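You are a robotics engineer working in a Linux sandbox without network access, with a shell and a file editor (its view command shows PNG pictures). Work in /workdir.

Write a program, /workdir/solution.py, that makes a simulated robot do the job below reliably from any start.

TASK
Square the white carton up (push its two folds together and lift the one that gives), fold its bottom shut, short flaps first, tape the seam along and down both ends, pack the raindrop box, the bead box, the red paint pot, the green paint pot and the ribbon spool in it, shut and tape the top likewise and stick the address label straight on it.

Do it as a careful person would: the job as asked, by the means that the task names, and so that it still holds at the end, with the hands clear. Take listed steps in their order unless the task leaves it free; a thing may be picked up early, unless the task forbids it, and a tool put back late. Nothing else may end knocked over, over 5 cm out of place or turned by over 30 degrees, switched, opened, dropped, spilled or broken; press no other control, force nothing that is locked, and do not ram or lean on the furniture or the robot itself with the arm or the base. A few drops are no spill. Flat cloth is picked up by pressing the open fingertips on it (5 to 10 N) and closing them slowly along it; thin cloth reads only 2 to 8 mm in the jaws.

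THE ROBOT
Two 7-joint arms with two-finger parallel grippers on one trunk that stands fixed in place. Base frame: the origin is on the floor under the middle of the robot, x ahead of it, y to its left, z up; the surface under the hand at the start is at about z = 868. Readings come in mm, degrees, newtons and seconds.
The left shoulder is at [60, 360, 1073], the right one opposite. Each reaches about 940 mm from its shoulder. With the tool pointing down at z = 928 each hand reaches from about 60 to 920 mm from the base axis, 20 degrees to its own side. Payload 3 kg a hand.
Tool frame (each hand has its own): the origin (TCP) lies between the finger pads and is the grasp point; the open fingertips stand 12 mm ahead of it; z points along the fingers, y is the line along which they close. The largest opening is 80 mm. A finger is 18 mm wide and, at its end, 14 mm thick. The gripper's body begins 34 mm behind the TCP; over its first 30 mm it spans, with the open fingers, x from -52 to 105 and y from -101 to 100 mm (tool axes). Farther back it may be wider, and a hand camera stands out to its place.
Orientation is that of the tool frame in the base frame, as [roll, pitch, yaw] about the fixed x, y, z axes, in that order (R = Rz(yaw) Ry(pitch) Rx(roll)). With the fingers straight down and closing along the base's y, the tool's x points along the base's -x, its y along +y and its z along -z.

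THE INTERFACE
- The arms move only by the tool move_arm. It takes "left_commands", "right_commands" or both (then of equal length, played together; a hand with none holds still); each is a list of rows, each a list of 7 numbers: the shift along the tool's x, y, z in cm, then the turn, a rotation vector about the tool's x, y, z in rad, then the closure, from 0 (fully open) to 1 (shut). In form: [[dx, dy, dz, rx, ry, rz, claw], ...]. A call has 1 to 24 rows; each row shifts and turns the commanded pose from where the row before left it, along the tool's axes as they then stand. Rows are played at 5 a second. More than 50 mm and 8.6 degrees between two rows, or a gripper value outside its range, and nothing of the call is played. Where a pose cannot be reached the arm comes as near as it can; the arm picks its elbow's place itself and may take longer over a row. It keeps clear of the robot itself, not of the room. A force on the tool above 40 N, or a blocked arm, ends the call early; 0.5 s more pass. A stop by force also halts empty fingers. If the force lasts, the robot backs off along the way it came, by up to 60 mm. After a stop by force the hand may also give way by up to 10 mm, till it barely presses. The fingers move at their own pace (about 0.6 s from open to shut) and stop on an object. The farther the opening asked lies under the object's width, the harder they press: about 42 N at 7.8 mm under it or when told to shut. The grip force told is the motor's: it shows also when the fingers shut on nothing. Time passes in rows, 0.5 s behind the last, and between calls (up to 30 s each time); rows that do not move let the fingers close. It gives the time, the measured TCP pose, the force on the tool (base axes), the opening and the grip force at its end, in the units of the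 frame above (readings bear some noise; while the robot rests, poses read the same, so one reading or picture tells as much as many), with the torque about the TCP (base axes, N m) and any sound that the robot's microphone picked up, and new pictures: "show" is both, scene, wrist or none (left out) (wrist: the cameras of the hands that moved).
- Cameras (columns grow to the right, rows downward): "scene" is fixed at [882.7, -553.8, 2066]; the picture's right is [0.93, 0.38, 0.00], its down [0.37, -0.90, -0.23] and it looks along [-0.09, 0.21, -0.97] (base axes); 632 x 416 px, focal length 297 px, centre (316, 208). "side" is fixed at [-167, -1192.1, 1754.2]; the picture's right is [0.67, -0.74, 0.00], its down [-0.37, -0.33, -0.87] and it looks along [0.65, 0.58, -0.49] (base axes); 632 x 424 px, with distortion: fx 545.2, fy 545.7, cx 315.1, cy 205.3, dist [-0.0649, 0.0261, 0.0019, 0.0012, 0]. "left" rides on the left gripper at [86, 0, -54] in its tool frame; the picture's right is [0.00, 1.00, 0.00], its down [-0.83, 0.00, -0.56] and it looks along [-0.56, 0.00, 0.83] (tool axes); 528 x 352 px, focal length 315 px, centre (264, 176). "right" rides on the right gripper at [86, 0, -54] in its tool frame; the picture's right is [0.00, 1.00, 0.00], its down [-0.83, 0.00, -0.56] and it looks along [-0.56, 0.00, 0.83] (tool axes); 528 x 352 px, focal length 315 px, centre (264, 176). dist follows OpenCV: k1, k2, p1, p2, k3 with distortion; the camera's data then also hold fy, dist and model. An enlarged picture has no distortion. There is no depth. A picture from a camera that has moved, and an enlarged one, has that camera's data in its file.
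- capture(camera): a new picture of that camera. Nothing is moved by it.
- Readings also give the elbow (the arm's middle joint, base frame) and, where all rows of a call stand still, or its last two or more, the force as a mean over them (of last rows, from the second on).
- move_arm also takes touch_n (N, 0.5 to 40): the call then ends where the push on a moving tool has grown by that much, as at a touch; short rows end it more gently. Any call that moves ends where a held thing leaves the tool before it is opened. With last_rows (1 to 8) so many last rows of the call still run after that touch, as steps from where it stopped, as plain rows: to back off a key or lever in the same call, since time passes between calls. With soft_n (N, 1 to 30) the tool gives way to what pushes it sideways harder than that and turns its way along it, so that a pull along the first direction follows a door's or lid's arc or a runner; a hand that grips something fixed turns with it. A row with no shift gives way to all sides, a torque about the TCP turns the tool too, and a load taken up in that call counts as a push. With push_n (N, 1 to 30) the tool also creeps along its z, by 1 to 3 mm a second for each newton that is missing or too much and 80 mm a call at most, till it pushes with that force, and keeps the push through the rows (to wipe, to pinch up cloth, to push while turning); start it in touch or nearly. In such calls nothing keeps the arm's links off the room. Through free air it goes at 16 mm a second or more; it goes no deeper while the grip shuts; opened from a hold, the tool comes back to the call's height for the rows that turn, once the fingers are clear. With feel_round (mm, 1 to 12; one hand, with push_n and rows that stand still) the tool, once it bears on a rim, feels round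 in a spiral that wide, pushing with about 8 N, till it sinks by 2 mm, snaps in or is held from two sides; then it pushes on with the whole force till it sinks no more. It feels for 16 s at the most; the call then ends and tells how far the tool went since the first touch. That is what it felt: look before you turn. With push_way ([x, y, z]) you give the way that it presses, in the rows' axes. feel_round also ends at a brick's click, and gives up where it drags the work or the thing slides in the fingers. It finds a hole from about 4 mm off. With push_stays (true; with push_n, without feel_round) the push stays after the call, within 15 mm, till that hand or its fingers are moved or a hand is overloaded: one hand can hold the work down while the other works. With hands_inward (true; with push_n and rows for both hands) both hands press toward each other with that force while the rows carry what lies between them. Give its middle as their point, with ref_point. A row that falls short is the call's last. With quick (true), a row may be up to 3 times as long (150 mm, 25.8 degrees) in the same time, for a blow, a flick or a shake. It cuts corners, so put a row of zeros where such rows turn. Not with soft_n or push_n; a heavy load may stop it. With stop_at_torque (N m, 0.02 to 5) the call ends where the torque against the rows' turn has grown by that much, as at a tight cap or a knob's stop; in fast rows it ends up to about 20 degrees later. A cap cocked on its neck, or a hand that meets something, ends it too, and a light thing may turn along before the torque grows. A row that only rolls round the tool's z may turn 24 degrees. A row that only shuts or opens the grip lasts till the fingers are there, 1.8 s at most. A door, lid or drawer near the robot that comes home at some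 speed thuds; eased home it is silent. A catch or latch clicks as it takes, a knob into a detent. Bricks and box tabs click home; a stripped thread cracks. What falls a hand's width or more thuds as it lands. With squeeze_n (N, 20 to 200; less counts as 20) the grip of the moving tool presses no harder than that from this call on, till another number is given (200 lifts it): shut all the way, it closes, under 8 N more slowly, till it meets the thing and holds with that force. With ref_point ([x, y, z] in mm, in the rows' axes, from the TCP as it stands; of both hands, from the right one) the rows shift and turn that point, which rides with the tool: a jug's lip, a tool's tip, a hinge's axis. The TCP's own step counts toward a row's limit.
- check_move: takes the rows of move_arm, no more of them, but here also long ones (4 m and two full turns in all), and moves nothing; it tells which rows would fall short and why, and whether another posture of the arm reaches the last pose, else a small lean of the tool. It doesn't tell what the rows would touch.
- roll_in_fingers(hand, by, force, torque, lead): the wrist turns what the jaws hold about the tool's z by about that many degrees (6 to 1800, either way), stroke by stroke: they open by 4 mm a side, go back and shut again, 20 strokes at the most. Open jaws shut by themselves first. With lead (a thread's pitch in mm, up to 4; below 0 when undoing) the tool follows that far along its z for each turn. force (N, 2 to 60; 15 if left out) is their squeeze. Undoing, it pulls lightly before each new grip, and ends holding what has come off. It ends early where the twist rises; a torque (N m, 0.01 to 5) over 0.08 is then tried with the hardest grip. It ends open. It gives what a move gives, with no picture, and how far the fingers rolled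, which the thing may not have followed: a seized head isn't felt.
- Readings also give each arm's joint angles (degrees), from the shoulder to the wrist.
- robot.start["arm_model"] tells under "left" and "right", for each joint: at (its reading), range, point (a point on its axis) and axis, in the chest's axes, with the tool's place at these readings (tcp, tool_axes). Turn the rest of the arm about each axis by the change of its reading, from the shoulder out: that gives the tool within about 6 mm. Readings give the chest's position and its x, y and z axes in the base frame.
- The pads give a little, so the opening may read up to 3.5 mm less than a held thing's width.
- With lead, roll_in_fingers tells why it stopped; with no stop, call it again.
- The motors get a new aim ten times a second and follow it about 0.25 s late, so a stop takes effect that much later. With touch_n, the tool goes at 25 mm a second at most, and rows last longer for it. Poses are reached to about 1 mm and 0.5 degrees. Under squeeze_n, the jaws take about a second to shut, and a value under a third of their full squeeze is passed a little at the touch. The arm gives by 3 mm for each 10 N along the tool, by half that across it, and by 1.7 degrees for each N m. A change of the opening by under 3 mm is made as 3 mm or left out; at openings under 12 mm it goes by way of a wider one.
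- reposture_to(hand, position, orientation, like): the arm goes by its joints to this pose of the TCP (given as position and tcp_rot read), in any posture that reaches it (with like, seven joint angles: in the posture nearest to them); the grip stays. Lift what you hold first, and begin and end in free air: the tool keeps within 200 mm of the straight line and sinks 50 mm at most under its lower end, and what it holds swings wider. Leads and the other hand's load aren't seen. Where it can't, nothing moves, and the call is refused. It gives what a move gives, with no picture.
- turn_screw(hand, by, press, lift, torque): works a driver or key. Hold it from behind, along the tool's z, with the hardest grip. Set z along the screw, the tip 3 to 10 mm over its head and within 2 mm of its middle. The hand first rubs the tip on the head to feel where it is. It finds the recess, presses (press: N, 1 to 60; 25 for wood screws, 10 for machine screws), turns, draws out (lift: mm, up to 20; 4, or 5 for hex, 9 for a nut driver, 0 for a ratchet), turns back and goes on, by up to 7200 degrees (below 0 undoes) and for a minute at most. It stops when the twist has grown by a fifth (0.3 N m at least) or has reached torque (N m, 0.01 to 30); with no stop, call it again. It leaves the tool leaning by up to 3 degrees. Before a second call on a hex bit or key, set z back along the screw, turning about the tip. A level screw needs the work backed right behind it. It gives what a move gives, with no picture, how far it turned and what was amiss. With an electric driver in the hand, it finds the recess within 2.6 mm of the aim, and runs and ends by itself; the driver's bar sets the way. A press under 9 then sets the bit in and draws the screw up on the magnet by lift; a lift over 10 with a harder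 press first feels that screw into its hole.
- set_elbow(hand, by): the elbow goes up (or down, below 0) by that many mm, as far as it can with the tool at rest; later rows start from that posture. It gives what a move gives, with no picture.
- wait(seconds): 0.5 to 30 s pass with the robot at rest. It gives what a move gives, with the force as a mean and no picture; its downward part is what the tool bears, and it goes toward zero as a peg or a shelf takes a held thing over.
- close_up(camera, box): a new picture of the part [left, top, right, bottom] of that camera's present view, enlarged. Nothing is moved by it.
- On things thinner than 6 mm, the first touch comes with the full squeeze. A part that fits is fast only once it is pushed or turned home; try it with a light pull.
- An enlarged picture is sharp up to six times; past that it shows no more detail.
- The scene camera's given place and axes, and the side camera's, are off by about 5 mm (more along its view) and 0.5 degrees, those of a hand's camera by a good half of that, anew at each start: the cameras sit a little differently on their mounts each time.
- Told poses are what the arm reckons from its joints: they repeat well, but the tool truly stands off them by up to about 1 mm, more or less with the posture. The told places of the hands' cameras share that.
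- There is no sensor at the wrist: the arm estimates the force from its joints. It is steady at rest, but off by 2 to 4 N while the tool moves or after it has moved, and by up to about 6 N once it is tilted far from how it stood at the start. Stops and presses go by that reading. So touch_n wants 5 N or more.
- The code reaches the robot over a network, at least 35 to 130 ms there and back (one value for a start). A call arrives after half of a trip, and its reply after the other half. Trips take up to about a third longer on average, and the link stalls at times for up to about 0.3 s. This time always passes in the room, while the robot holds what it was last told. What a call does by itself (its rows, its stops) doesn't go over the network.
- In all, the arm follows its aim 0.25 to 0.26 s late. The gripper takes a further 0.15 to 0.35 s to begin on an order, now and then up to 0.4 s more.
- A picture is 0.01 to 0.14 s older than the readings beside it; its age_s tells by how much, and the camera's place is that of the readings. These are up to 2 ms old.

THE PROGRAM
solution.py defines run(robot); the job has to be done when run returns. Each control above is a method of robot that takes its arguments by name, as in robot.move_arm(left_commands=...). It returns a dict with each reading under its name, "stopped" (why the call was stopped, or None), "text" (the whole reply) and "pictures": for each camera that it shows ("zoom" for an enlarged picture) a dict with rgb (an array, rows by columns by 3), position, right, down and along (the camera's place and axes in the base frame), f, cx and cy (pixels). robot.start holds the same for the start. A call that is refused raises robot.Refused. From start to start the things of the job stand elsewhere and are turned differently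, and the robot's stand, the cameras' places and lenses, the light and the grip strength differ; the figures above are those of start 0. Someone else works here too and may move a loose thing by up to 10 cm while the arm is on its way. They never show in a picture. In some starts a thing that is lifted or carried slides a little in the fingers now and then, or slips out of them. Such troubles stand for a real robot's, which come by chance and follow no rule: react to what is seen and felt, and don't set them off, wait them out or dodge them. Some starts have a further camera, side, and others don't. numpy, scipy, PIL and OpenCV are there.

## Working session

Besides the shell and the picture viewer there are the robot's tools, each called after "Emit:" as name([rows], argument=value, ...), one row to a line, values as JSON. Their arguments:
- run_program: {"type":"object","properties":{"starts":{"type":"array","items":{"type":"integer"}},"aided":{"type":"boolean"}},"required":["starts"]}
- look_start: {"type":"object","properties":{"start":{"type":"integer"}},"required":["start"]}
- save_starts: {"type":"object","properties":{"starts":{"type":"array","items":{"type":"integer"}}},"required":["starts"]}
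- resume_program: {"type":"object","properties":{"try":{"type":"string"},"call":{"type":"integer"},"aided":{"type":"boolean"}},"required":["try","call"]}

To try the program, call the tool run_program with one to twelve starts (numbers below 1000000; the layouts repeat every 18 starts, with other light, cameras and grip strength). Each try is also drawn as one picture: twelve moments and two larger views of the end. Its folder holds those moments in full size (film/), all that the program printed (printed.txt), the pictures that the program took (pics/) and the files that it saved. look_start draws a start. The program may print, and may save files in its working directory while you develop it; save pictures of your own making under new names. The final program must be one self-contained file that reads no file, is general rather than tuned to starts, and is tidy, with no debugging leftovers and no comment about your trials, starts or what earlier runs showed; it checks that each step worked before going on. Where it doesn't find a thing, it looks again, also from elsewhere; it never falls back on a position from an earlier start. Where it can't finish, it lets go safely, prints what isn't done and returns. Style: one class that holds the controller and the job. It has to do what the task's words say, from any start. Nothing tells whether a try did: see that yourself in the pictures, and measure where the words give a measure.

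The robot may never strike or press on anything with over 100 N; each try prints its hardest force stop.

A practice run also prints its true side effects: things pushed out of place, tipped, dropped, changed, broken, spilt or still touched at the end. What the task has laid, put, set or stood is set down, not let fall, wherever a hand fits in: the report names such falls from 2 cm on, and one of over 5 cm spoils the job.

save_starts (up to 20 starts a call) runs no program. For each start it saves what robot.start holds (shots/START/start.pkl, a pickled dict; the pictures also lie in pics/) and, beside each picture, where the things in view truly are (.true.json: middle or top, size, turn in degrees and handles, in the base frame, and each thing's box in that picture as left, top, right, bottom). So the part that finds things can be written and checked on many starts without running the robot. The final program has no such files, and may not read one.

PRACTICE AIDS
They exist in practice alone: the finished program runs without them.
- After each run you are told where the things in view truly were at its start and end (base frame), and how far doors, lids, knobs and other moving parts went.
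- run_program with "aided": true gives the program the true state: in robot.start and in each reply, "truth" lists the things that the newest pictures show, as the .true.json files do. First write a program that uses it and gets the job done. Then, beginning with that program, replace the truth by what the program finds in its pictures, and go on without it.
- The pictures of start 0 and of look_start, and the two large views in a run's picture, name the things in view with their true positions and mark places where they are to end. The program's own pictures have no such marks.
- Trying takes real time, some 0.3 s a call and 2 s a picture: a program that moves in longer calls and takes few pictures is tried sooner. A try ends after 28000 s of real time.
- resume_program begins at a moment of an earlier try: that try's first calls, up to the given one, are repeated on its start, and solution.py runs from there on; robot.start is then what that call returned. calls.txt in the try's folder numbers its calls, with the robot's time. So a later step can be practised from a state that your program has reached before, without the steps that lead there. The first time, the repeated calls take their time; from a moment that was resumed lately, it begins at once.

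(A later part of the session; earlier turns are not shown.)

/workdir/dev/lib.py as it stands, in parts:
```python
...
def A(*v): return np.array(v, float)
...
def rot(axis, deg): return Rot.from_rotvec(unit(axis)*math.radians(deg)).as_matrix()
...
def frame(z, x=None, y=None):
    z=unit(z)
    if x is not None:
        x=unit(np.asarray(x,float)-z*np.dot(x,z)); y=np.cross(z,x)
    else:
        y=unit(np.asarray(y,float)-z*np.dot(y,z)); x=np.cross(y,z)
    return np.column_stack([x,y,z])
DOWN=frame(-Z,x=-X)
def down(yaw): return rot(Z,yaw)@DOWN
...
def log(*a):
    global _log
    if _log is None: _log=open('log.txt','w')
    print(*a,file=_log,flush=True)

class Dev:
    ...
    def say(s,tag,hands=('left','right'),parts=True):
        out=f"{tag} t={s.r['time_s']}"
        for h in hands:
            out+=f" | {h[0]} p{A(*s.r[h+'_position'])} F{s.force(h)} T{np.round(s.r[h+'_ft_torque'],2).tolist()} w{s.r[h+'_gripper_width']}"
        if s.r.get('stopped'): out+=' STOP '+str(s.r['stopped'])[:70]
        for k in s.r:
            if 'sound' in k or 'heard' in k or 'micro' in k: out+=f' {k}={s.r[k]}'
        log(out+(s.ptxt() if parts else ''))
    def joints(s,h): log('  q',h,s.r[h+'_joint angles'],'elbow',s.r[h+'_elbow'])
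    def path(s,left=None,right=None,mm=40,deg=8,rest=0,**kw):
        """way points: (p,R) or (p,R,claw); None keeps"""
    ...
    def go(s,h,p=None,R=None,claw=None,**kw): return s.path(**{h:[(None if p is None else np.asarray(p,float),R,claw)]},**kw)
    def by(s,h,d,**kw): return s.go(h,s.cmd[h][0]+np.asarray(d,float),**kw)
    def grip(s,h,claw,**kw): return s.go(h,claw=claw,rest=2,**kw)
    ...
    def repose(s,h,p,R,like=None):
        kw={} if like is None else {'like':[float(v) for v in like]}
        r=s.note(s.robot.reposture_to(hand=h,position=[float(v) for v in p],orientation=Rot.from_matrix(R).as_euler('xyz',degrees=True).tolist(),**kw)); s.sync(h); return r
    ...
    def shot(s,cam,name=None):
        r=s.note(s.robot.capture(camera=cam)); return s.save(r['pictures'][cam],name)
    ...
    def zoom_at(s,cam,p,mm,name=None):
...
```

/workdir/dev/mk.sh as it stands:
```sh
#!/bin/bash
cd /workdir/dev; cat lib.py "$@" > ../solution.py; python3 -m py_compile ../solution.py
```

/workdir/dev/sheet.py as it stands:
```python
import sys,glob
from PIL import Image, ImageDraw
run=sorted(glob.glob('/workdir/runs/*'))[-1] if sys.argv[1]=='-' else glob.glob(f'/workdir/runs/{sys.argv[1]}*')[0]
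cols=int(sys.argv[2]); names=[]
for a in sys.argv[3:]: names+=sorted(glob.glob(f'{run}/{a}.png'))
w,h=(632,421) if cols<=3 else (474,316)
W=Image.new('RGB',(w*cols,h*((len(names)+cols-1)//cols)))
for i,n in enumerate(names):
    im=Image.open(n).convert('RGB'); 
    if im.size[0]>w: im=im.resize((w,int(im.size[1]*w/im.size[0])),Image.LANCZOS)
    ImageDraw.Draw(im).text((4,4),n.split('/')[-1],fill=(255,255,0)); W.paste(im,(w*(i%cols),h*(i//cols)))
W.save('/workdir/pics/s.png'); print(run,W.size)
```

View /workdir/pics/s.png

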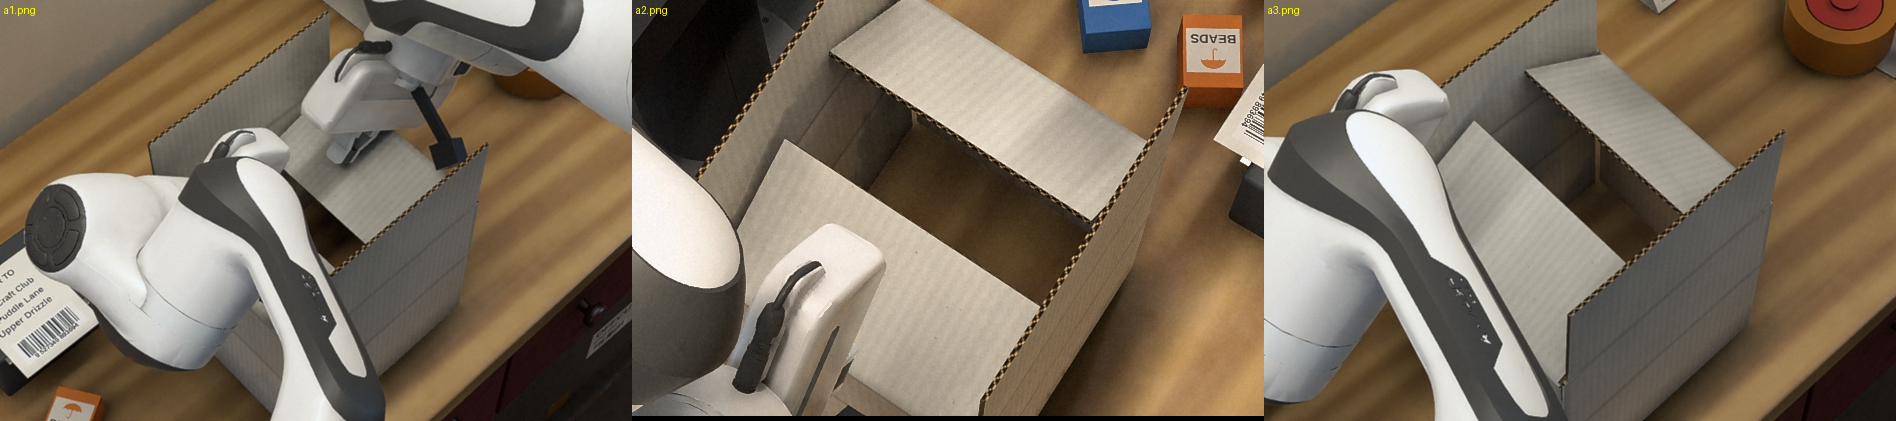

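```bash
cd /workdir/dev; cat > e13.py <<'E'
def run(robot):
    d=Dev(robot); d.shot('scene')
    c=A(541,-290.5,1060)
    def pose(sg,a,r=72,off=0,tilt=None):
        t=math.radians(a); u=A(-sg*math.sin(t),0,math.cos(t)); n=A(sg*math.cos(t),0,math.sin(t))
        tip=c+A(sg*102,0,0)+u*r+n*(2+9*math.cos(t)+off)
        b=math.radians(25); z=A(-sg*math.sin(b),0,-math.cos(b))
        return tip-z*12,frame(z,x=X*sg),1.0
    p,R,_=pose(1,0,off=30); d.repose('left',p+A(0,0,80),R); d.joints('left')
    p,R,_=pose(-1,0,off=30); d.go('right',A(500,-500,1250)); d.go('right',p+A(0,0,80),R); d.joints('right')
    d.path(left=[pose(1,0,off=20)],right=[pose(-1,0,off=20)]); d.say('at')
    for a in (5,10,15,22,30,45,60,75,85,90,93):
        d.path(left=[pose(1,a)],right=[pose(-1,a)],mm=8); d.say(f'a{a}')
        if d.r['stopped']: break
    d.zoom_at('side',A(540,-290,1050),600,'a1')
    d.path(left=[pose(1,75),pose(1,60),pose(1,40,off=80)],right=[pose(-1,75),pose(-1,60),pose(-1,40,off=80)],mm=10); d.say('back')
    d.zoom_at('scene',A(540,-290,1050),400,'a2')
    d.zoom_at('side',A(540,-290,1050),500,'a3')
E
./mk.sh e13.py
```

```text
(no output)
```

Emit:
resume_program(try="021_start8", call=84, aided=true)

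```text
start 8: the program crashed; ended at 103 s after 2 calls; force stops 0; side effects: none; picture: runs/022_start8/film.png
truly, at the start (base frame, mm): white carton middle [560.0, -280.0, 870.0], turned -90.0 degrees; raindrop box middle [450.0, 10.0, 884.0], turned -150.0 degrees; white carton inside top [520.0, -280.0, 971.0], turned -90.0 degrees; bead box middle [606.0, -15.0, 885.0], turned -148.0 degrees; red paint pot middle [426.0, 121.0, 890.0], turned 10.0 degrees; green paint pot middle [607.0, 82.0, 890.0], turned 20.0 degrees; ribbon spool middle [508.0, 117.0, 881.0], turned 32.0 degrees; address label middle [708.0, -50.0, 943.0], turned -90.0 degrees; white carton left bottom flap middle [468.0, -265.0, 877.0], turned to 0.0 degrees (shut 90.0, open 0.0); white carton back bottom flap middle [464.0, -480.0, 881.0], turned to 0.0 degrees (shut 90.0, open 0.0); white carton front bottom flap middle [464.0, -280.0, 870.0], turned to 0.0 degrees (shut 90.0, open 0.0); white carton left wall middle [560.0, -265.0, 877.0], turned to 2.0 degrees (shut 90.0, open 0.0); white carton back wall middle [560.0, -480.0, 881.0], turned to 178.0 degrees (shut 90.0, open 0.0); white carton left top flap middle [652.0, -265.0, 877.0], turned to 0.0 degrees (shut 90.0, open 0.0); white carton back top flap middle [656.0, -480.0, 881.0], turned to 0.0 degrees (shut 90.0, open 0.0); white carton front top flap middle [656.0, -280.0, 870.0], turned to 0.0 degrees (shut 90.0, open 0.0)
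truly, at the end (base frame, mm): white carton middle [439.0, -287.0, 1014.0], turned -89.0 degrees; raindrop box middle [513.0, -7.0, 884.0], turned -142.0 degrees; white carton inside top [541.0, -285.0, 1054.0], turned -89.0 degrees; bead box middle [606.0, -15.0, 885.0], turned -148.0 degrees; red paint pot middle [426.0, 121.0, 890.0], turned 10.0 degrees; green paint pot middle [607.0, 82.0, 890.0], turned 20.0 degrees; ribbon spool middle [508.0, 117.0, 881.0], turned 32.0 degrees; address label middle [708.0, -50.0, 943.0], turned -90.0 degrees; white carton left bottom flap middle [538.0, -217.0, 1083.0], turned to 58.5 degrees (shut 90.0, open 0.0); white carton right bottom flap middle [544.0, -364.0, 1082.0], turned to 59.1 degrees (shut 90.0, open 0.0); white carton left wall middle [539.0, -174.0, 1014.0], turned to 87.0 degrees (shut 90.0, open 0.0); white carton right wall middle [543.0, -407.0, 1014.0], turned to 87.0 degrees (shut 90.0, open 0.0); white carton back bottom flap middle [644.0, -294.0, 1111.0], turned to -1.4 degrees (shut 90.0, open 0.0); white carton front bottom flap middle [438.0, -287.0, 1111.0], turned to -1.4 degrees (shut 90.0, open 0.0); white carton back wall middle [643.0, -294.0, 1014.0], turned to 93.0 degrees (shut 90.0, open 0.0); white carton left top flap middle [539.0, -174.0, 922.0], turned to 0.0 degrees (shut 90.0, open 0.0)
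truly, parts that move: white carton left bottom flap turns from 90 (shut) to 0 (open) degrees: 0 at the start, 0 to 108.4 on the way, 58.5 at the end; white carton back bottom flap turns from 90 (shut) to 0 (open) degrees: 0 at the start, -1.8 to 0 on the way, -1.4 at the end; white carton front bottom flap turns from 90 (shut) to 0 (open) degrees: 0 at the start, -1.8 to 0.1 on the way, -1.4 at the end; white carton left wall turns from 90 (shut) to 0 (open) degrees: 2 at the start, 2 to 88.1 on the way, 87 at the end; white carton back wall turns from 90 (shut) to 0 (open) degrees: 178 at the start, 91.9 to 178 on the way, 93 at the end; white carton left top flap turns from 90 (shut) to 0 (open) degrees: 0 at the start, 0 to 0 on the way, 0 at the end; white carton back top flap turns from 90 (shut) to 0 (open) degrees: 0 at the start, 0 to 1 on the way, 1 at the end; white carton front top flap turns from 90 (shut) to 0 (open) degrees: 0 at the start, 0 to 0 on the way, 0 at the end
Traceback (most recent call last):
  File "solution.py", line 151, in run
    p,R,_=pose(1,0,off=30); d.repose('left',p+A(0,0,80),R); d.joints('left')
                            ~~~~~~~~^^^^^^^^^^^^^^^^^^^^^^
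  File "solution.py", line 95, in repose
    r=s.note(s.robot.reposture_to(hand=h,position=[float(v) for v in p],orientation=Rot.from_matrix(R).as_euler('xyz',degrees=True).tolist(),**kw)); s.sync(h); return r
             ~~~~~~~~~~~~~~~~~~~~^^^^^^^^^^^^^^^^^^^^^^^^^^^^^^^^^^^^^^^^^^^^^^^^^^^^^^^^^^^^^^^^^^^^^^^^^^^^^^^^^^^^^^^^^^^^^^^^^^^^^^^^^^^^^^^^^
Refused: it found no way there; nothing moved
```

```bash
cd /workdir/dev; ./L; python3 sheet.py - 3 'a?'; tail -1 $(ls -d ../runs/* | tail -1)/calls.txt
```

```text
85 103.0 s capturecat: /workdir/runs/022_start8/log.txt: No such file or directory
Traceback (most recent call last):
AttributeError: '_idat' object has no attribute 'fileno'

During handling of the above exception, another exception occurred:

Traceback (most recent call last):
  File "/workdir/dev/sheet.py", line 12, in <module>
    W.save('/workdir/pics/s.png'); print(run,W.size)
    ~~~~~~^^^^^^^^^^^^^^^^^^^^^^^
ValueError: cannot write empty image
```

View /workdir/pics/s.png

```bash
cd /workdir/dev; python3 - <<'E'
s=open('e13.py').read()
s=s.replace("p,R,_=pose(1,0,off=30); d.repose('left',p+A(0,0,80),R); d.joints('left')","p,R,_=pose(1,0,off=30); d.go('right',A(500,-550,1250)); d.path(left=[(A(570,-100,1250),DOWN),(A(620,-150,1250),down(-90)),(A(650,-200,1230),down(-179)),(p+A(0,0,80),R)]); d.joints('left')")
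open('e13.py','w').write(s)
E
./mk.sh e13.py
```

```text
(no output)
```

Emit:
resume_program(try="021_start8", call=84, aided=true)

```text
start 8: the program ran to its end; ended at 130 s after 30 calls; force stops 0; side effects: none; picture: runs/023_start8/film.png
truly, at the start (base frame, mm): white carton middle [560.0, -280.0, 870.0], turned -90.0 degrees; raindrop box middle [450.0, 10.0, 884.0], turned -150.0 degrees; white carton inside top [520.0, -280.0, 971.0], turned -90.0 degrees; bead box middle [606.0, -15.0, 885.0], turned -148.0 degrees; red paint pot middle [426.0, 121.0, 890.0], turned 10.0 degrees; green paint pot middle [607.0, 82.0, 890.0], turned 20.0 degrees; ribbon spool middle [508.0, 117.0, 881.0], turned 32.0 degrees; address label middle [708.0, -50.0, 943.0], turned -90.0 degrees; white carton left bottom flap middle [468.0, -265.0, 877.0], turned to 0.0 degrees (shut 90.0, open 0.0); white carton back bottom flap middle [464.0, -480.0, 881.0], turned to 0.0 degrees (shut 90.0, open 0.0); white carton front bottom flap middle [464.0, -280.0, 870.0], turned to 0.0 degrees (shut 90.0, open 0.0); white carton left wall middle [560.0, -265.0, 877.0], turned to 2.0 degrees (shut 90.0, open 0.0); white carton back wall middle [560.0, -480.0, 881.0], turned to 178.0 degrees (shut 90.0, open 0.0); white carton left top flap middle [652.0, -265.0, 877.0], turned to 0.0 degrees (shut 90.0, open 0.0); white carton back top flap middle [656.0, -480.0, 881.0], turned to 0.0 degrees (shut 90.0, open 0.0); white carton front top flap middle [656.0, -280.0, 870.0], turned to 0.0 degrees (shut 90.0, open 0.0)
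truly, at the end (base frame, mm): white carton middle [460.0, -287.0, 1014.0], turned -90.0 degrees; raindrop box middle [513.0, -7.0, 884.0], turned -142.0 degrees; white carton inside top [561.0, -286.0, 1054.0], turned -90.0 degrees; bead box middle [606.0, -15.0, 885.0], turned -148.0 degrees; red paint pot middle [426.0, 121.0, 890.0], turned 10.0 degrees; ribbon spool middle [508.0, 117.0, 881.0], turned 32.0 degrees; address label middle [708.0, -50.0, 943.0], turned -90.0 degrees; white carton front bottom flap middle [460.0, -287.0, 1111.0], turned to -0.1 degrees (shut 90.0, open 0.0); white carton left bottom flap middle [560.0, -217.0, 1083.0], turned to 58.5 degrees (shut 90.0, open 0.0); white carton right bottom flap middle [563.0, -364.0, 1083.0], turned to 58.7 degrees (shut 90.0, open 0.0); white carton back bottom flap middle [664.0, -294.0, 1111.0], turned to -1.3 degrees (shut 90.0, open 0.0); white carton left wall middle [561.0, -174.0, 1014.0], turned to 87.7 degrees (shut 90.0, open 0.0); white carton right wall middle [562.0, -407.0, 1014.0], turned to 87.7 degrees (shut 90.0, open 0.0); white carton front top flap middle [460.0, -287.0, 918.0], turned to 0.4 degrees (shut 90.0, open 0.0); white carton back wall middle [663.0, -294.0, 1014.0], turned to 92.3 degrees (shut 90.0, open 0.0); white carton left top flap middle [561.0, -174.0, 922.0], turned to 0.0 degrees (shut 90.0, open 0.0)
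truly, parts that move: white carton left bottom flap turns from 90 (shut) to 0 (open) degrees: 0 at the start, 0 to 58.5 on the way, 58.5 at the end; white carton back bottom flap turns from 90 (shut) to 0 (open) degrees: 0 at the start, -1.4 to 0 on the way, -1.3 at the end; white carton front bottom flap turns from 90 (shut) to 0 (open) degrees: 0 at the start, -1.4 to 0 on the way, -0.1 at the end; white carton left wall turns from 90 (shut) to 0 (open) degrees: 2 at the start, 2 to 87.7 on the way, 87.7 at the end; white carton back wall turns from 90 (shut) to 0 (open) degrees: 178 at the start, 92.3 to 178 on the way, 92.3 at the end; white carton left top flap turns from 90 (shut) to 0 (open) degrees: 0 at the start, 0 to 0 on the way, 0 at the end; white carton back top flap turns from 90 (shut) to 0 (open) degrees: 0 at the start, 0 to 0 on the way, 0 at the end; white carton front top flap turns from 90 (shut) to 0 (open) degrees: 0 at the start, 0 to 0.8 on the way, 0.4 at the end
```

```bash
cd /workdir/dev; ./L; python3 sheet.py - 3 'a?'; tail -1 $(ls -d ../runs/* | tail -1)/calls.txt
```

```text
 SHORT ['left hand out of reach, approached as far as the arm can: row 9 (row 9: the arm is stretched; short by 7.0 mm and 7.0 degrees)']
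 q left [-91.0, -45.4, 87.1, 83.4, 67.2, 82.9, -59.4] elbow [146.0, 139.1, 1297.8]
 q right [-15.1, -60.0, 19.8, 149.1, 19.3, 64.2, -5.5] elbow [-160.2, -272.1, 1298.0]
 SHORT ['left hand out of reach, approached as far as the arm can: row 7 (row 7: the arm is stretched; short by 21.0 mm and 8.0 degrees)']
at t=115.0 | l p[ 660.4 -118.3 1196.2] F[ 1.4 -0.7 -0.9] w0.0 | r p[ 398.8 -290.2 1185.8] F[ 2. 1.7 -0.9] w0.0 | C[439.0, -287.0, 1014.0] y-89.0 t90 lbf=58 rbf=59 lw=87 bbf=-1 fbf=-1 bw=93 ftf=1
 SHORT ['left hand out of reach, approached as far as the arm can: row 1 (row 1: the arm is stretched; short by 7.0 mm and 3.0 degrees)']
a5 t=115.8 | l p[ 659.5 -118.8 1195.9] F[ 0.8 -0.5 -0.5] w0.0 | r p[ 400.1 -290.3 1184.5] F[ 2. 1.9 -0.9] w0.0 | C[439.0, -287.0, 1014.0] y-89.0 t90 lbf=58 rbf=59 lw=87 bbf=-1 fbf=-1 bw=93 ftf=1
 SHORT ['left hand out of reach, approached as far as the arm can: row 1 (row 1: the arm is stretched; short by 7.0 mm and 3.0 degrees)']
a10 t=116.5 | l p[ 659.1 -119.4 1194.9] F[ 0.6 -0.4 0. ] w0.0 | r p[ 401. -289.8 1182.9] F[ 1.9 1.7 -0.4] w0.0 | C[439.0, -287.0, 1014.0] y-89.0 t90 lbf=58 rbf=59 lw=87 bbf=-1 fbf=-1 bw=93 ftf=1
 SHORT ['left hand out of reach, approached as far as the arm can: row 1 (row 1: the arm is stretched; short by 7.0 mm and 3.0 degrees)']
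a15 t=117.2 | l p[ 658. -119.7 1194.7] F[ 0.4 0.3 -0.6] w0.0 | r p[ 402.6 -290.5 1180.9] F[ 1.8 1.2 -0.4] w0.0 | C[439.0, -287.0, 1014.0] y-89.0 t90 lbf=58 rbf=59 lw=87 bbf=-1 fbf=-1 bw=93 ftf=1
 SHORT ['left hand out of reach, approached as far as the arm can: row 1 (row 1: the arm is stretched; short by 7.0 mm and 3.0 degrees)']
a22 t=118.0 | l p[ 658.2 -119.9 1193.9] F[ 0.5 0.3 -0.6] w0.0 | r p[ 405.3 -289.9 1179.6] F[1.9 1. 1.3] w0.0 | C[439.0, -287.0, 1014.0] y-89.0 t90 lbf=58 rbf=59 lw=87 bbf=-1 fbf=-1 bw=93 ftf=1
 SHORT ['left hand out of reach, approached as far as the arm can: row 1 (row 1: the arm is stretched; short by 7.0 mm and 3.0 degrees)']
a30 t=118.9 | l p[ 657.3 -120.2 1193.8] F[ 1.2 0. -0.1] w0.0 | r p[ 407.4 -290. 1177.3] F[2.1 0.7 0.8] w0.0 | C[439.0, -287.0, 1014.0] y-89.0 t90 lbf=58 rbf=59 lw=87 bbf=-1 fbf=-1 bw=93 ftf=1
 SHORT ['left hand out of reach, approached as far as the arm can: row 1 (row 1: the arm is stretched; short by 7.0 mm and 2.0 degrees)']
a45 t=119.7 | l p[ 655.6 -121.5 1192.6] F[ 1.4 -0.4 0. ] w0.0 | r p[ 410.5 -290.5 1175.7] F[1.3 0.6 0.2] w0.0 | C[439.0, -287.0, 1014.0] y-89.0 t90 lbf=58 rbf=59 lw=87 bbf=-1 fbf=-1 bw=93 ftf=1
 SHORT ['left hand out of reach, approached as far as the arm can: row 1 (row 1: the arm is stretched; short by 6.0 mm and 2.0 degrees)']
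 SHORT ['left hand out of reach, approached as far as the arm can: row 1 (row 1: the arm is stretched; short by 8.0 mm and 3.0 degrees)']
a60 t=121.2 | l p[ 653.8 -122.2 1191.5] F[ 1.4 -0.8 -0.4] w0.0 | r p[ 416.6 -290.9 1170.4] F[ 0.5 0.6 -1. ] w0.0 | C[439.0, -287.0, 1014.0] y-89.0 t90 lbf=58 rbf=59 lw=87 bbf=-1 fbf=-1 bw=93 ftf=1
 SHORT ['left hand out of reach, approached as far as the arm can: row 1 (row 1: the arm is stretched; short by 4.0 mm and 1.0 degrees)']
 SHORT ['left hand out of reach, approached as far as the arm can: row 1 (row 1: the arm is stretched; short by 8.0 mm and 2.0 degrees)']
a75 t=122.7 | l p[ 652.3 -123.3 1188.5] F[ 1.9 -0.5 0.4] w0.0 | r p[ 423. -290.1 1164.4] F[ 1. 0.7 -0.5] w0.0 | C[440.0, -287.0, 1014.0] y-89.0 t90 lbf=58 rbf=59 lw=87 bbf=-1 fbf=-1 bw=93 ftf=1
 SHORT ['left hand out of reach, approached as far as the arm can: row 1 (row 1: the arm is stretched; short by 5.0 mm and 2.0 degrees)']
 SHORT ['left hand out of reach, approached as far as the arm can: row 1 (row 1: the arm is stretched; short by 8.0 mm and 2.0 degrees)']
a85 t=124.2 | l p[ 650.2 -125. 1186.5] F[ 1.5 0.1 -0.8] w0.0 | r p[ 429.1 -290.3 1157.7] F[ 0.5 1.1 -1.5] w0.0 | C[445.0, -287.0, 1015.0] y-90.0 t90 lbf=58 rbf=59 lw=88 bbf=-1 bw=92
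 SHORT ['left hand out of reach, approached as far as the arm can: row 1 (row 1: the arm is stretched; short by 4.0 mm and 1.0 degrees)']
 SHORT ['left hand out of reach, approached as far as the arm can: row 1 (row 1: the arm is stretched; short by 8.0 mm and 2.0 degrees)']
a90 t=125.9 | l p[ 648.3 -127.2 1183.5] F[-0.8 -0.6 0.5] w0.0 | r p[ 434.6 -290.8 1152. ] F[ 1.8 1.1 -0.3] w0.0 | C[449.0, -286.0, 1016.0] y-90.0 t90 lbf=58 rbf=59 lw=88 bbf=-1 bw=92
 SHORT ['left hand out of reach, approached as far as the arm can: row 1 (row 1: the arm is stretched; short by 5.0 mm and 1.0 degrees)']
 SHORT ['left hand out of reach, approached as far as the arm can: row 1 (row 1: the arm is stretched; short by 8.0 mm and 2.0 degrees)']
a93 t=127.8 | l p[ 646.2 -129.4 1180.6] F[ 0.3 0.1 -0.4] w0.0 | r p[ 440.7 -290.1 1145.3] F[1.7 1.2 1. ] w0.0 | C[458.0, -287.0, 1014.0] y-90.0 t90 lbf=58 rbf=59 lw=88 bbf=-1 bw=92
 SHORT ['left hand out of reach, approached as far as the arm can: row 1 (row 1: the arm is stretched; short by 8.0 mm and 2.0 degrees)']
 SHORT ['left hand out of reach, approached as far as the arm can: row 2 (row 2: the arm is stretched; short by 9.0 mm and 0.0 degrees)']
back t=129.8 | l p[ 647.2 -121.7 1184.3] F[ 0.4 -0.4 -0.4] w0.0 | r p[ 428.6 -290. 1156.3] F[ 1.3 2.4 -2.5] w0.0 | C[460.0, -287.0, 1014.0] y-90.0 t90 lbf=58 rbf=59 lw=88 bbf=-1 bw=92
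/workdir/runs/023_start8 (1896, 421)
114 130.1 s close_up
```

View /workdir/pics/s.png

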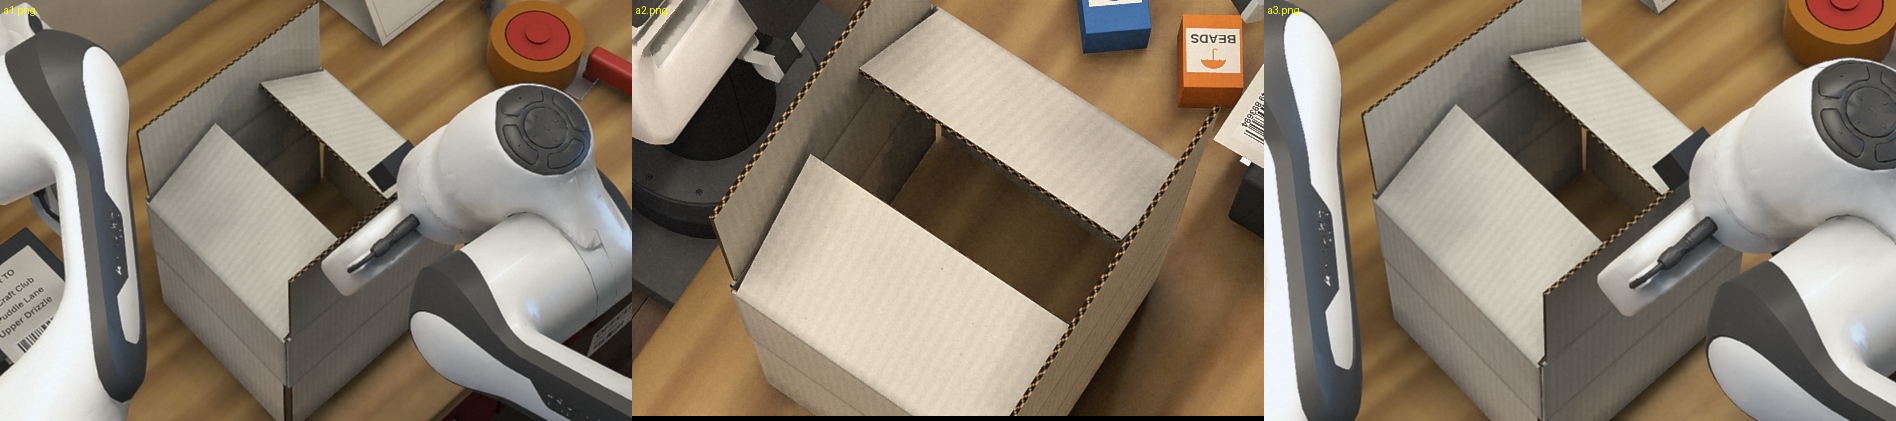

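```bash
cd /workdir/dev; cat maps.py; ls ../pics; python3 - <<'E'
import json,glob
for s in range(18):
    T={}
    for f in glob.glob(f'/workdir/shots/{s}/pics/*.true.json'):
        for t in json.load(open(f))['things']: T[t['name']]=t
    o=f'{s:2d} '
    for n in T:
        if 'flap' in n or 'wall' in n or 'inside' in n or 'goal' in n: continue
        t=T[n]; c=t.get('centre') or t.get('top'); o+=f"{n.split()[0][:5] if 'label f' not in n else 'feed'}({c[0]:.0f},{c[1]:.0f},{t.get('yaw',0):.0f}) "
    print(o)
E
```

```text
from lib import *
def topdown(c,z,x0=300,x1=1100,y0=-900,y1=600,s=2.5):
    xs=np.arange(x1,x0,-s); ys=np.arange(y1,y0,-s)
    P=np.stack([*np.meshgrid(xs,ys,indexing='ij'),np.full((len(xs),len(ys)),z)],-1)
    uv=project(c,P).astype(np.float32)
    return cv2.remap(c['rgb'],uv[...,0],uv[...,1],cv2.INTER_CUBIC)
if __name__=='__main__':
  W=np.zeros((320*6,600*3,3),np.uint8)
  for s in range(18):
    st=pickle.load(open(f'../shots/{s}/start.pkl','rb'))
    im=topdown(st['pictures']['scene'],872).copy()
    for x in range(400,1100,100): cv2.line(im,(0,int((1100-x)/2.5)),(600,int((1100-x)/2.5)),(0,255,255) if x==500 else (120,120,120),1)
    cv2.line(im,(240,0),(240,320),(0,255,255),1)
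    for y in (360,-360): cv2.circle(im,(int((600-y)/2.5),int((1100-60)/2.5)),320,(255,0,255),1)
    cv2.putText(im,str(s),(5,25),0,.9,(255,255,0),2)
    W[320*(s//3):320*(s//3+1),600*(s%3):600*(s%3+1)]=im
  Image.fromarray(W).save('../pics/s.png')
s.png
scenes0.png
scenes1.png
 0 white(710,-180,-90) raind(727,-8,-114) bead(681,227,-100) red(606,247,-168) green(767,183,91) ribbo(631,-23,-124) addre(858,50,-90) 
 1 white(610,-237,-89) raind(635,225,-89) bead(565,88,86) red(813,-143,-177) green(663,37,67) ribbo(628,-52,-79) addre(765,21,-98) 
 2 white(663,-235,-99) raind(642,-40,88) bead(606,193,162) red(527,-31,-79) green(500,74,126) ribbo(609,54,167) addre(763,29,-57) feed(782,42,-57) 
 3 white(610,-245,-93) raind(646,-61,-24) bead(727,41,-145) red(523,-15,-58) green(520,229,-169) ribbo(517,145,-143) addre(816,-88,-86) 
 4 white(543,-219,-70) raind(488,1,112) bead(730,78,-44) red(597,-11,131) green(773,-175,-84) ribbo(619,100,-98) addre(754,-50,-90) 
 5 white(557,-238,-89) raind(563,-57,42) bead(551,173,36) red(422,-64,-17) green(499,43,160) ribbo(631,45,176) addre(730,12,-106) feed(752,5,-106) 
 6 raind(562,49,16) bead(624,167,13) red(436,92,-82) green(586,300,-89) ribbo(449,185,75) addre(749,120,-64) feed(770,130,-64) open(667,628,-87) 
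 7 white(660,-130,-90) raind(650,55,-87) bead(719,172,91) red(608,285,53) green(545,125,-90) ribbo(645,167,-178) addre(808,100,-90) 
 8 white(560,-280,-90) raind(450,10,-150) bead(606,-15,-148) red(426,121,10) green(607,82,20) ribbo(508,117,32) addre(708,-50,-90) 
 9 white(725,-197,-104) raind(730,9,17) bead(701,164,-5) red(647,241,9) green(520,59,46) ribbo(606,117,-147) addre(871,-29,-88) open(767,578,-87) 
10 raind(709,-88,175) bead(573,106,-63) red(564,-9,-129) green(482,127,12) ribbo(481,-61,162) addre(753,78,-62) feed(773,88,-62) 
11 white(660,-130,-90) raind(707,53,-52) bead(682,155,-31) red(522,42,-38) green(527,277,173) ribbo(711,240,-138) addre(808,100,-90) 
12 white(722,-260,-100) raind(717,5,70) bead(696,186,-41) red(579,-47,-54) green(734,-83,150) ribbo(729,99,3) addre(870,48,-79) 
13 white(660,-80,-90) raind(681,88,57) bead(653,230,-104) red(560,86,61) green(641,294,172) ribbo(526,324,68) addre(808,150,-90) 
14 white(587,-229,-91) raind(644,-29,-102) bead(668,90,-113) red(536,-44,-139) green(614,173,144) ribbo(482,42,22) addre(786,-31,-118) feed(807,-41,-118) 
15 raind(560,39,-80) bead(550,170,-34) red(541,258,60) green(674,215,97) ribbo(746,258,1) addre(772,88,-104) 
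16 white(659,-290,-108) raind(674,168,-52) bead(566,32,126) red(486,-194,-109) green(567,-48,-76) ribbo(653,-52,-156) addre(805,-76,-84) 
17 white(610,-80,-90) raind(645,97,3) bead(632,287,33) red(499,150,-123) green(492,313,19) ribbo(479,242,-117) addre(758,150,-90) 
```

```bash
cd /workdir/dev; python3 maps.py
```

```text
(no output)
```

View /workdir/pics/s.png

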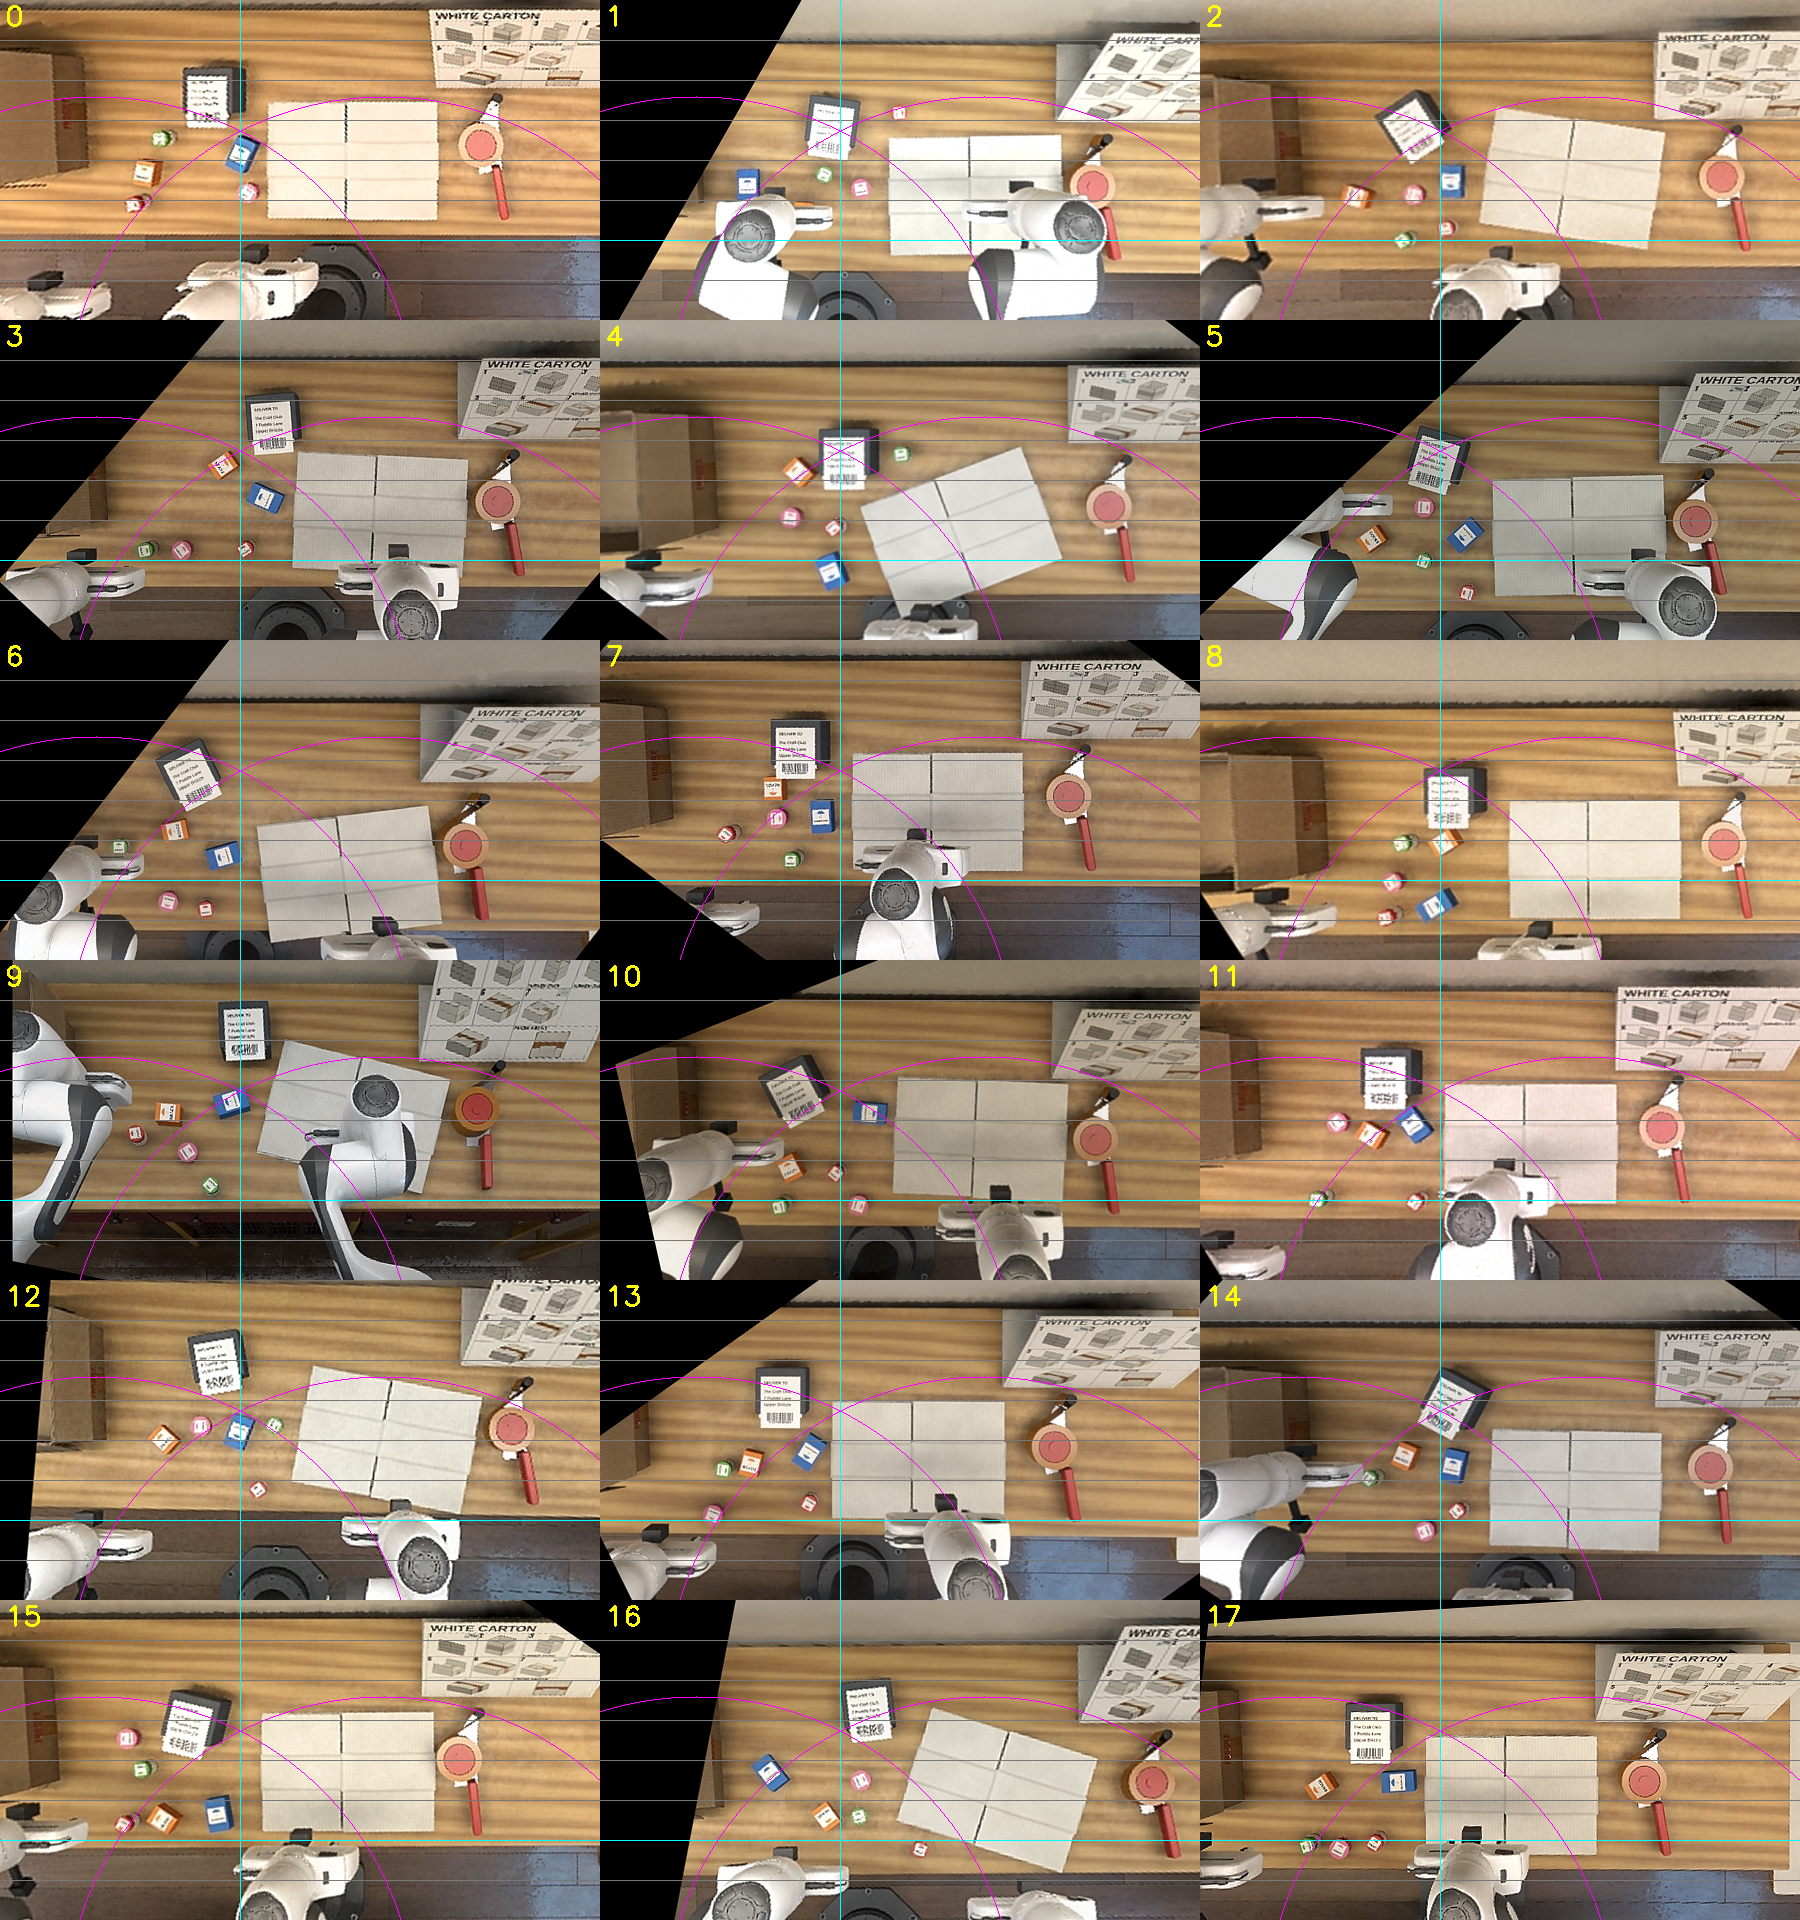

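```bash
cd /workdir/dev
cat > e14.py <<'E'
def run(robot):
    d=Dev(robot); d.shot('scene')
    d.go('left',A(500,100,1250))
    d.path(right=[(A(500,-450,1250),None),(A(439,-290,1230),down(-90),.5)]); d.go('right',A(439,-290,1135),mm=20); d.grip('right',1); d.say('grip',['right'])
    d.by('right',[0,0,6],mm=5); d.say('up',['right'])
    c0=A(541,-290.5,1141); c1=A(520,-180,1141)
    d.path(right=[(c0+(c1-c0)*k/9+rot(Z,10*k)@A(-102,0,0),down(-90+10*k)) for k in range(1,10)],deg=5); d.say('yawed',['right'])
    d.by('right',[0,0,-6],mm=5); d.grip('right',.5); d.by('right',[0,0,80]); d.say('free',['right'])
    d.zoom_at('side',A(520,-180,1050),600,'a0')
    T=d.truth; c=(A(*T['white carton']['centre'])+A(*T['white carton back wall']['centre']))/2; c[2]=1060; log(c)
    def pose(sg,a,r=72,off=0,tilt=None):
        t=math.radians(a); u=A(0,-sg*math.sin(t),math.cos(t)); n=A(0,sg*math.cos(t),math.sin(t))
        tip=c+A(0,sg*101.7,0)+u*r+n*(4+off)
        b=math.radians(min(a,55) if tilt is None else tilt); z=A(0,-sg*math.cos(b),-math.sin(b))
        return tip-z*12,frame(z,x=-X),1.0
    d.path(left=[(pose(1,0,off=60)[0]+A(0,0,100),*pose(1,0)[1:]),pose(1,0,off=20)],right=[(pose(-1,0,off=60)[0]+A(0,0,100),*pose(-1,0)[1:]),pose(-1,0,off=20)]); d.say('at')
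    for a in (5,10,15,22,30,45,60,75,85,90):
        d.path(left=[pose(1,a)],right=[pose(-1,a)],mm=8); d.say(f'a{a}')
        if d.r['stopped']: break
    d.zoom_at('side',A(540,-180,1050),600,'a1')
    d.path(left=[pose(1,75),pose(1,60),pose(1,40,off=80)],right=[pose(-1,75),pose(-1,60),pose(-1,40,off=80)],mm=10); d.say('back')
    d.zoom_at('side',A(540,-180,1050),500,'a3')
E
./mk.sh e14.py
```

```text
(no output)
```

Emit:
resume_program(try="021_start8", call=84, aided=true)

```text
start 8: the program ran to its end; ended at 130 s after 20 calls; force stops 2, the hardest at 53 N; side effects: order carton back bottom is still touched; order carton front bottom is still touched; picture: runs/024_start8/film.png
truly, at the start (base frame, mm): white carton middle [560.0, -280.0, 870.0], turned -90.0 degrees; raindrop box middle [450.0, 10.0, 884.0], turned -150.0 degrees; white carton inside top [520.0, -280.0, 971.0], turned -90.0 degrees; bead box middle [606.0, -15.0, 885.0], turned -148.0 degrees; red paint pot middle [426.0, 121.0, 890.0], turned 10.0 degrees; green paint pot middle [607.0, 82.0, 890.0], turned 20.0 degrees; ribbon spool middle [508.0, 117.0, 881.0], turned 32.0 degrees; address label middle [708.0, -50.0, 943.0], turned -90.0 degrees; white carton left bottom flap middle [468.0, -265.0, 877.0], turned to 0.0 degrees (shut 90.0, open 0.0); white carton back bottom flap middle [464.0, -480.0, 881.0], turned to 0.0 degrees (shut 90.0, open 0.0); white carton front bottom flap middle [464.0, -280.0, 870.0], turned to 0.0 degrees (shut 90.0, open 0.0); white carton left wall middle [560.0, -265.0, 877.0], turned to 2.0 degrees (shut 90.0, open 0.0); white carton back wall middle [560.0, -480.0, 881.0], turned to 178.0 degrees (shut 90.0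, open 0.0); white carton left top flap middle [652.0, -265.0, 877.0], turned to 0.0 degrees (shut 90.0, open 0.0); white carton back top flap middle [656.0, -480.0, 881.0], turned to 0.0 degrees (shut 90.0, open 0.0); white carton front top flap middle [656.0, -280.0, 870.0], turned to 0.0 degrees (shut 90.0, open 0.0)
truly, at the end (base frame, mm): white carton middle [524.0, -295.0, 1015.0], turned -6.0 degrees; raindrop box middle [513.0, -7.0, 884.0], turned -142.0 degrees; white carton inside top [534.0, -194.0, 1054.0], turned -6.0 degrees; bead box middle [606.0, -15.0, 885.0], turned -148.0 degrees; red paint pot middle [426.0, 121.0, 890.0], turned 10.0 degrees; green paint pot middle [607.0, 82.0, 890.0], turned 20.0 degrees; ribbon spool middle [508.0, 117.0, 881.0], turned 32.0 degrees; address label middle [708.0, -50.0, 943.0], turned -90.0 degrees; white carton back bottom flap middle [544.0, -96.0, 1111.0], turned to 3.7 degrees (shut 90.0, open 0.0); white carton front bottom flap middle [524.0, -292.0, 1111.0], turned to 3.7 degrees (shut 90.0, open 0.0); white carton back wall middle [545.0, -93.0, 1015.0], turned to 90.1 degrees (shut 90.0, open 0.0); white carton right bottom flap middle [607.0, -202.0, 1083.0], turned to 58.8 degrees (shut 90.0, open 0.0); white carton left bottom flap middle [461.0, -187.0, 1083.0], turned to 58.5 degrees (shut 90.0, open 0.0); white carton right wall middle [650.0, -206.0, 1015.0], turned to 89.9 degrees (shut 90.0, open 0.0); white carton left wall middle [418.0, -182.0, 1014.0], turned to 89.9 degrees (shut 90.0, open 0.0); white carton back top flap middle [545.0, -93.0, 918.0], turned to 0.1 degrees (shut 90.0, open 0.0)
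truly, parts that move: white carton left bottom flap turns from 90 (shut) to 0 (open) degrees: 0 at the start, 0 to 58.5 on the way, 58.5 at the end; white carton back bottom flap turns from 90 (shut) to 0 (open) degrees: 0 at the start, -1.4 to 3.8 on the way, 3.7 at the end; white carton front bottom flap turns from 90 (shut) to 0 (open) degrees: 0 at the start, -1.4 to 3.8 on the way, 3.7 at the end; white carton left wall turns from 90 (shut) to 0 (open) degrees: 2 at the start, 2 to 89.9 on the way, 89.9 at the end; white carton back wall turns from 90 (shut) to 0 (open) degrees: 178 at the start, 90.1 to 178 on the way, 90.1 at the end; white carton left top flap turns from 90 (shut) to 0 (open) degrees: 0 at the start, 0 to 0 on the way, 0 at the end; white carton back top flap turns from 90 (shut) to 0 (open) degrees: 0 at the start, 0 to 1.3 on the way, 0.1 at the end; white carton front top flap turns from 90 (shut) to 0 (open) degrees: 0 at the start, 0 to 0.8 on the way, 0.8 at the end
```

```bash
cd /workdir/dev; ./L; python3 sheet.py - 3 'a?'; tail -1 $(ls -d ../runs/* | tail -1)/calls.txt
```

```text
grip t=111.8 | r p[ 439.8 -289.3 1135.4] F[ 0.6 1.4 -1.3] w3.2 | C[441.0, -287.0, 1014.0] y-90.0 t90 lbf=58 rbf=59 lw=88 bbf=-1 bw=92 btf=1 ftf=1
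up t=112.8 | r p[ 439.6 -290.1 1141. ] F[ 0.7 0.7 -3. ] w3.2 | C[439.0, -288.0, 1020.0] y-90.0 t92 lbf=58 rbf=59 lw=87 bbf=-1 fbf=-1 bw=93 btf=1 ftf=1
yawed t=116.9 | r p[ 521.2 -285. 1142.5] F[ 1.3 -3.5 1.8] w4.0 | C[519.0, -290.0, 1021.0] y-4.0 t92 lbf=58 rbf=59 lw=89 bbf=-1 bw=91 btf=1 ftf=1
free t=121.2 | r p[ 520.8 -282.3 1215. ] F[ 0.5 0. -1.6] w40.3 | C[519.0, -294.0, 1014.0] y-3.0 t90 lbf=58 rbf=59 lw=88 bbf=-1 fbf=1 bw=92 btf=1 ftf=1
[ 528. -192.5 1060. ]
at t=125.0 | l p[ 528.7 -53.5 1133.2] F[ 0. 1.8 -0.8] w0.0 | r p[ 529.1 -330.7 1132.6] F[ 2.1 2. -1.6] w0.0 | C[519.0, -294.0, 1014.0] y-3.0 t90 lbf=58 rbf=59 lw=88 bbf=-1 fbf=1 bw=92 btf=1 ftf=1
a5 t=126.4 | l p[ 528. -80. 1132.8] F[ 0.8 3.4 -1.1] w0.0 | r p[ 529.3 -304.9 1134. ] F[ 0.8 -0.5 -2.1] w0.0 | C[519.0, -294.0, 1015.0] y-5.0 t90 lbf=58 rbf=59 lw=90 bbf=3 fbf=3 bw=90 btf=1 ftf=1
a10 t=127.1 | l p[ 529.7 -80.8 1133.8] F[-0.5 13. -1.8] w0.0 | r p[ 529.9 -304.5 1134.6] F[ 1.8 -11. -1.4] w0.0 | C[519.0, -294.0, 1015.0] y-6.0 t90 lbf=58 rbf=59 lw=90 bbf=4 fbf=4 bw=90 btf=1 ftf=1
a15 t=127.9 | l p[ 532.5 -81.8 1134.9] F[-1.1 24.6 -0.7] w0.0 | r p[ 531.4 -304.7 1135.5] F[ 3.1 -21.9 -1.4] w0.0 | C[521.0, -295.0, 1015.0] y-6.0 t90 lbf=58 rbf=59 lw=90 bbf=4 fbf=4 bw=90 btf=1 ftf=1
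a22 t=129.0 | l p[ 534.3 -79.3 1136.7] F[-0.8 6.5 -1.5] w0.0 | r p[ 531.8 -306.9 1137. ] F[ 2.1 -3.9 -1.7] w0.0 STOP stopped in row 2 (left hand): the force on the tool passed its limit a | C[522.0, -295.0, 1015.0] y-6.0 t90 lbf=5
back t=130.3 | l p[ 538. -79.7 1136.2] F[2.1 8.9 2.1] w0.0 | r p[ 532.8 -307.9 1137.3] F[ 1.5 -6.4 -2.8] w0.0 STOP stopped in row 4 (left hand): the force on the tool passed its limit a | C[523.0, -295.0, 1015.0] y-6.0 t90 lbf=58 
/workdir/runs/024_start8 (1896, 421)
104 130.4 s close_up
```

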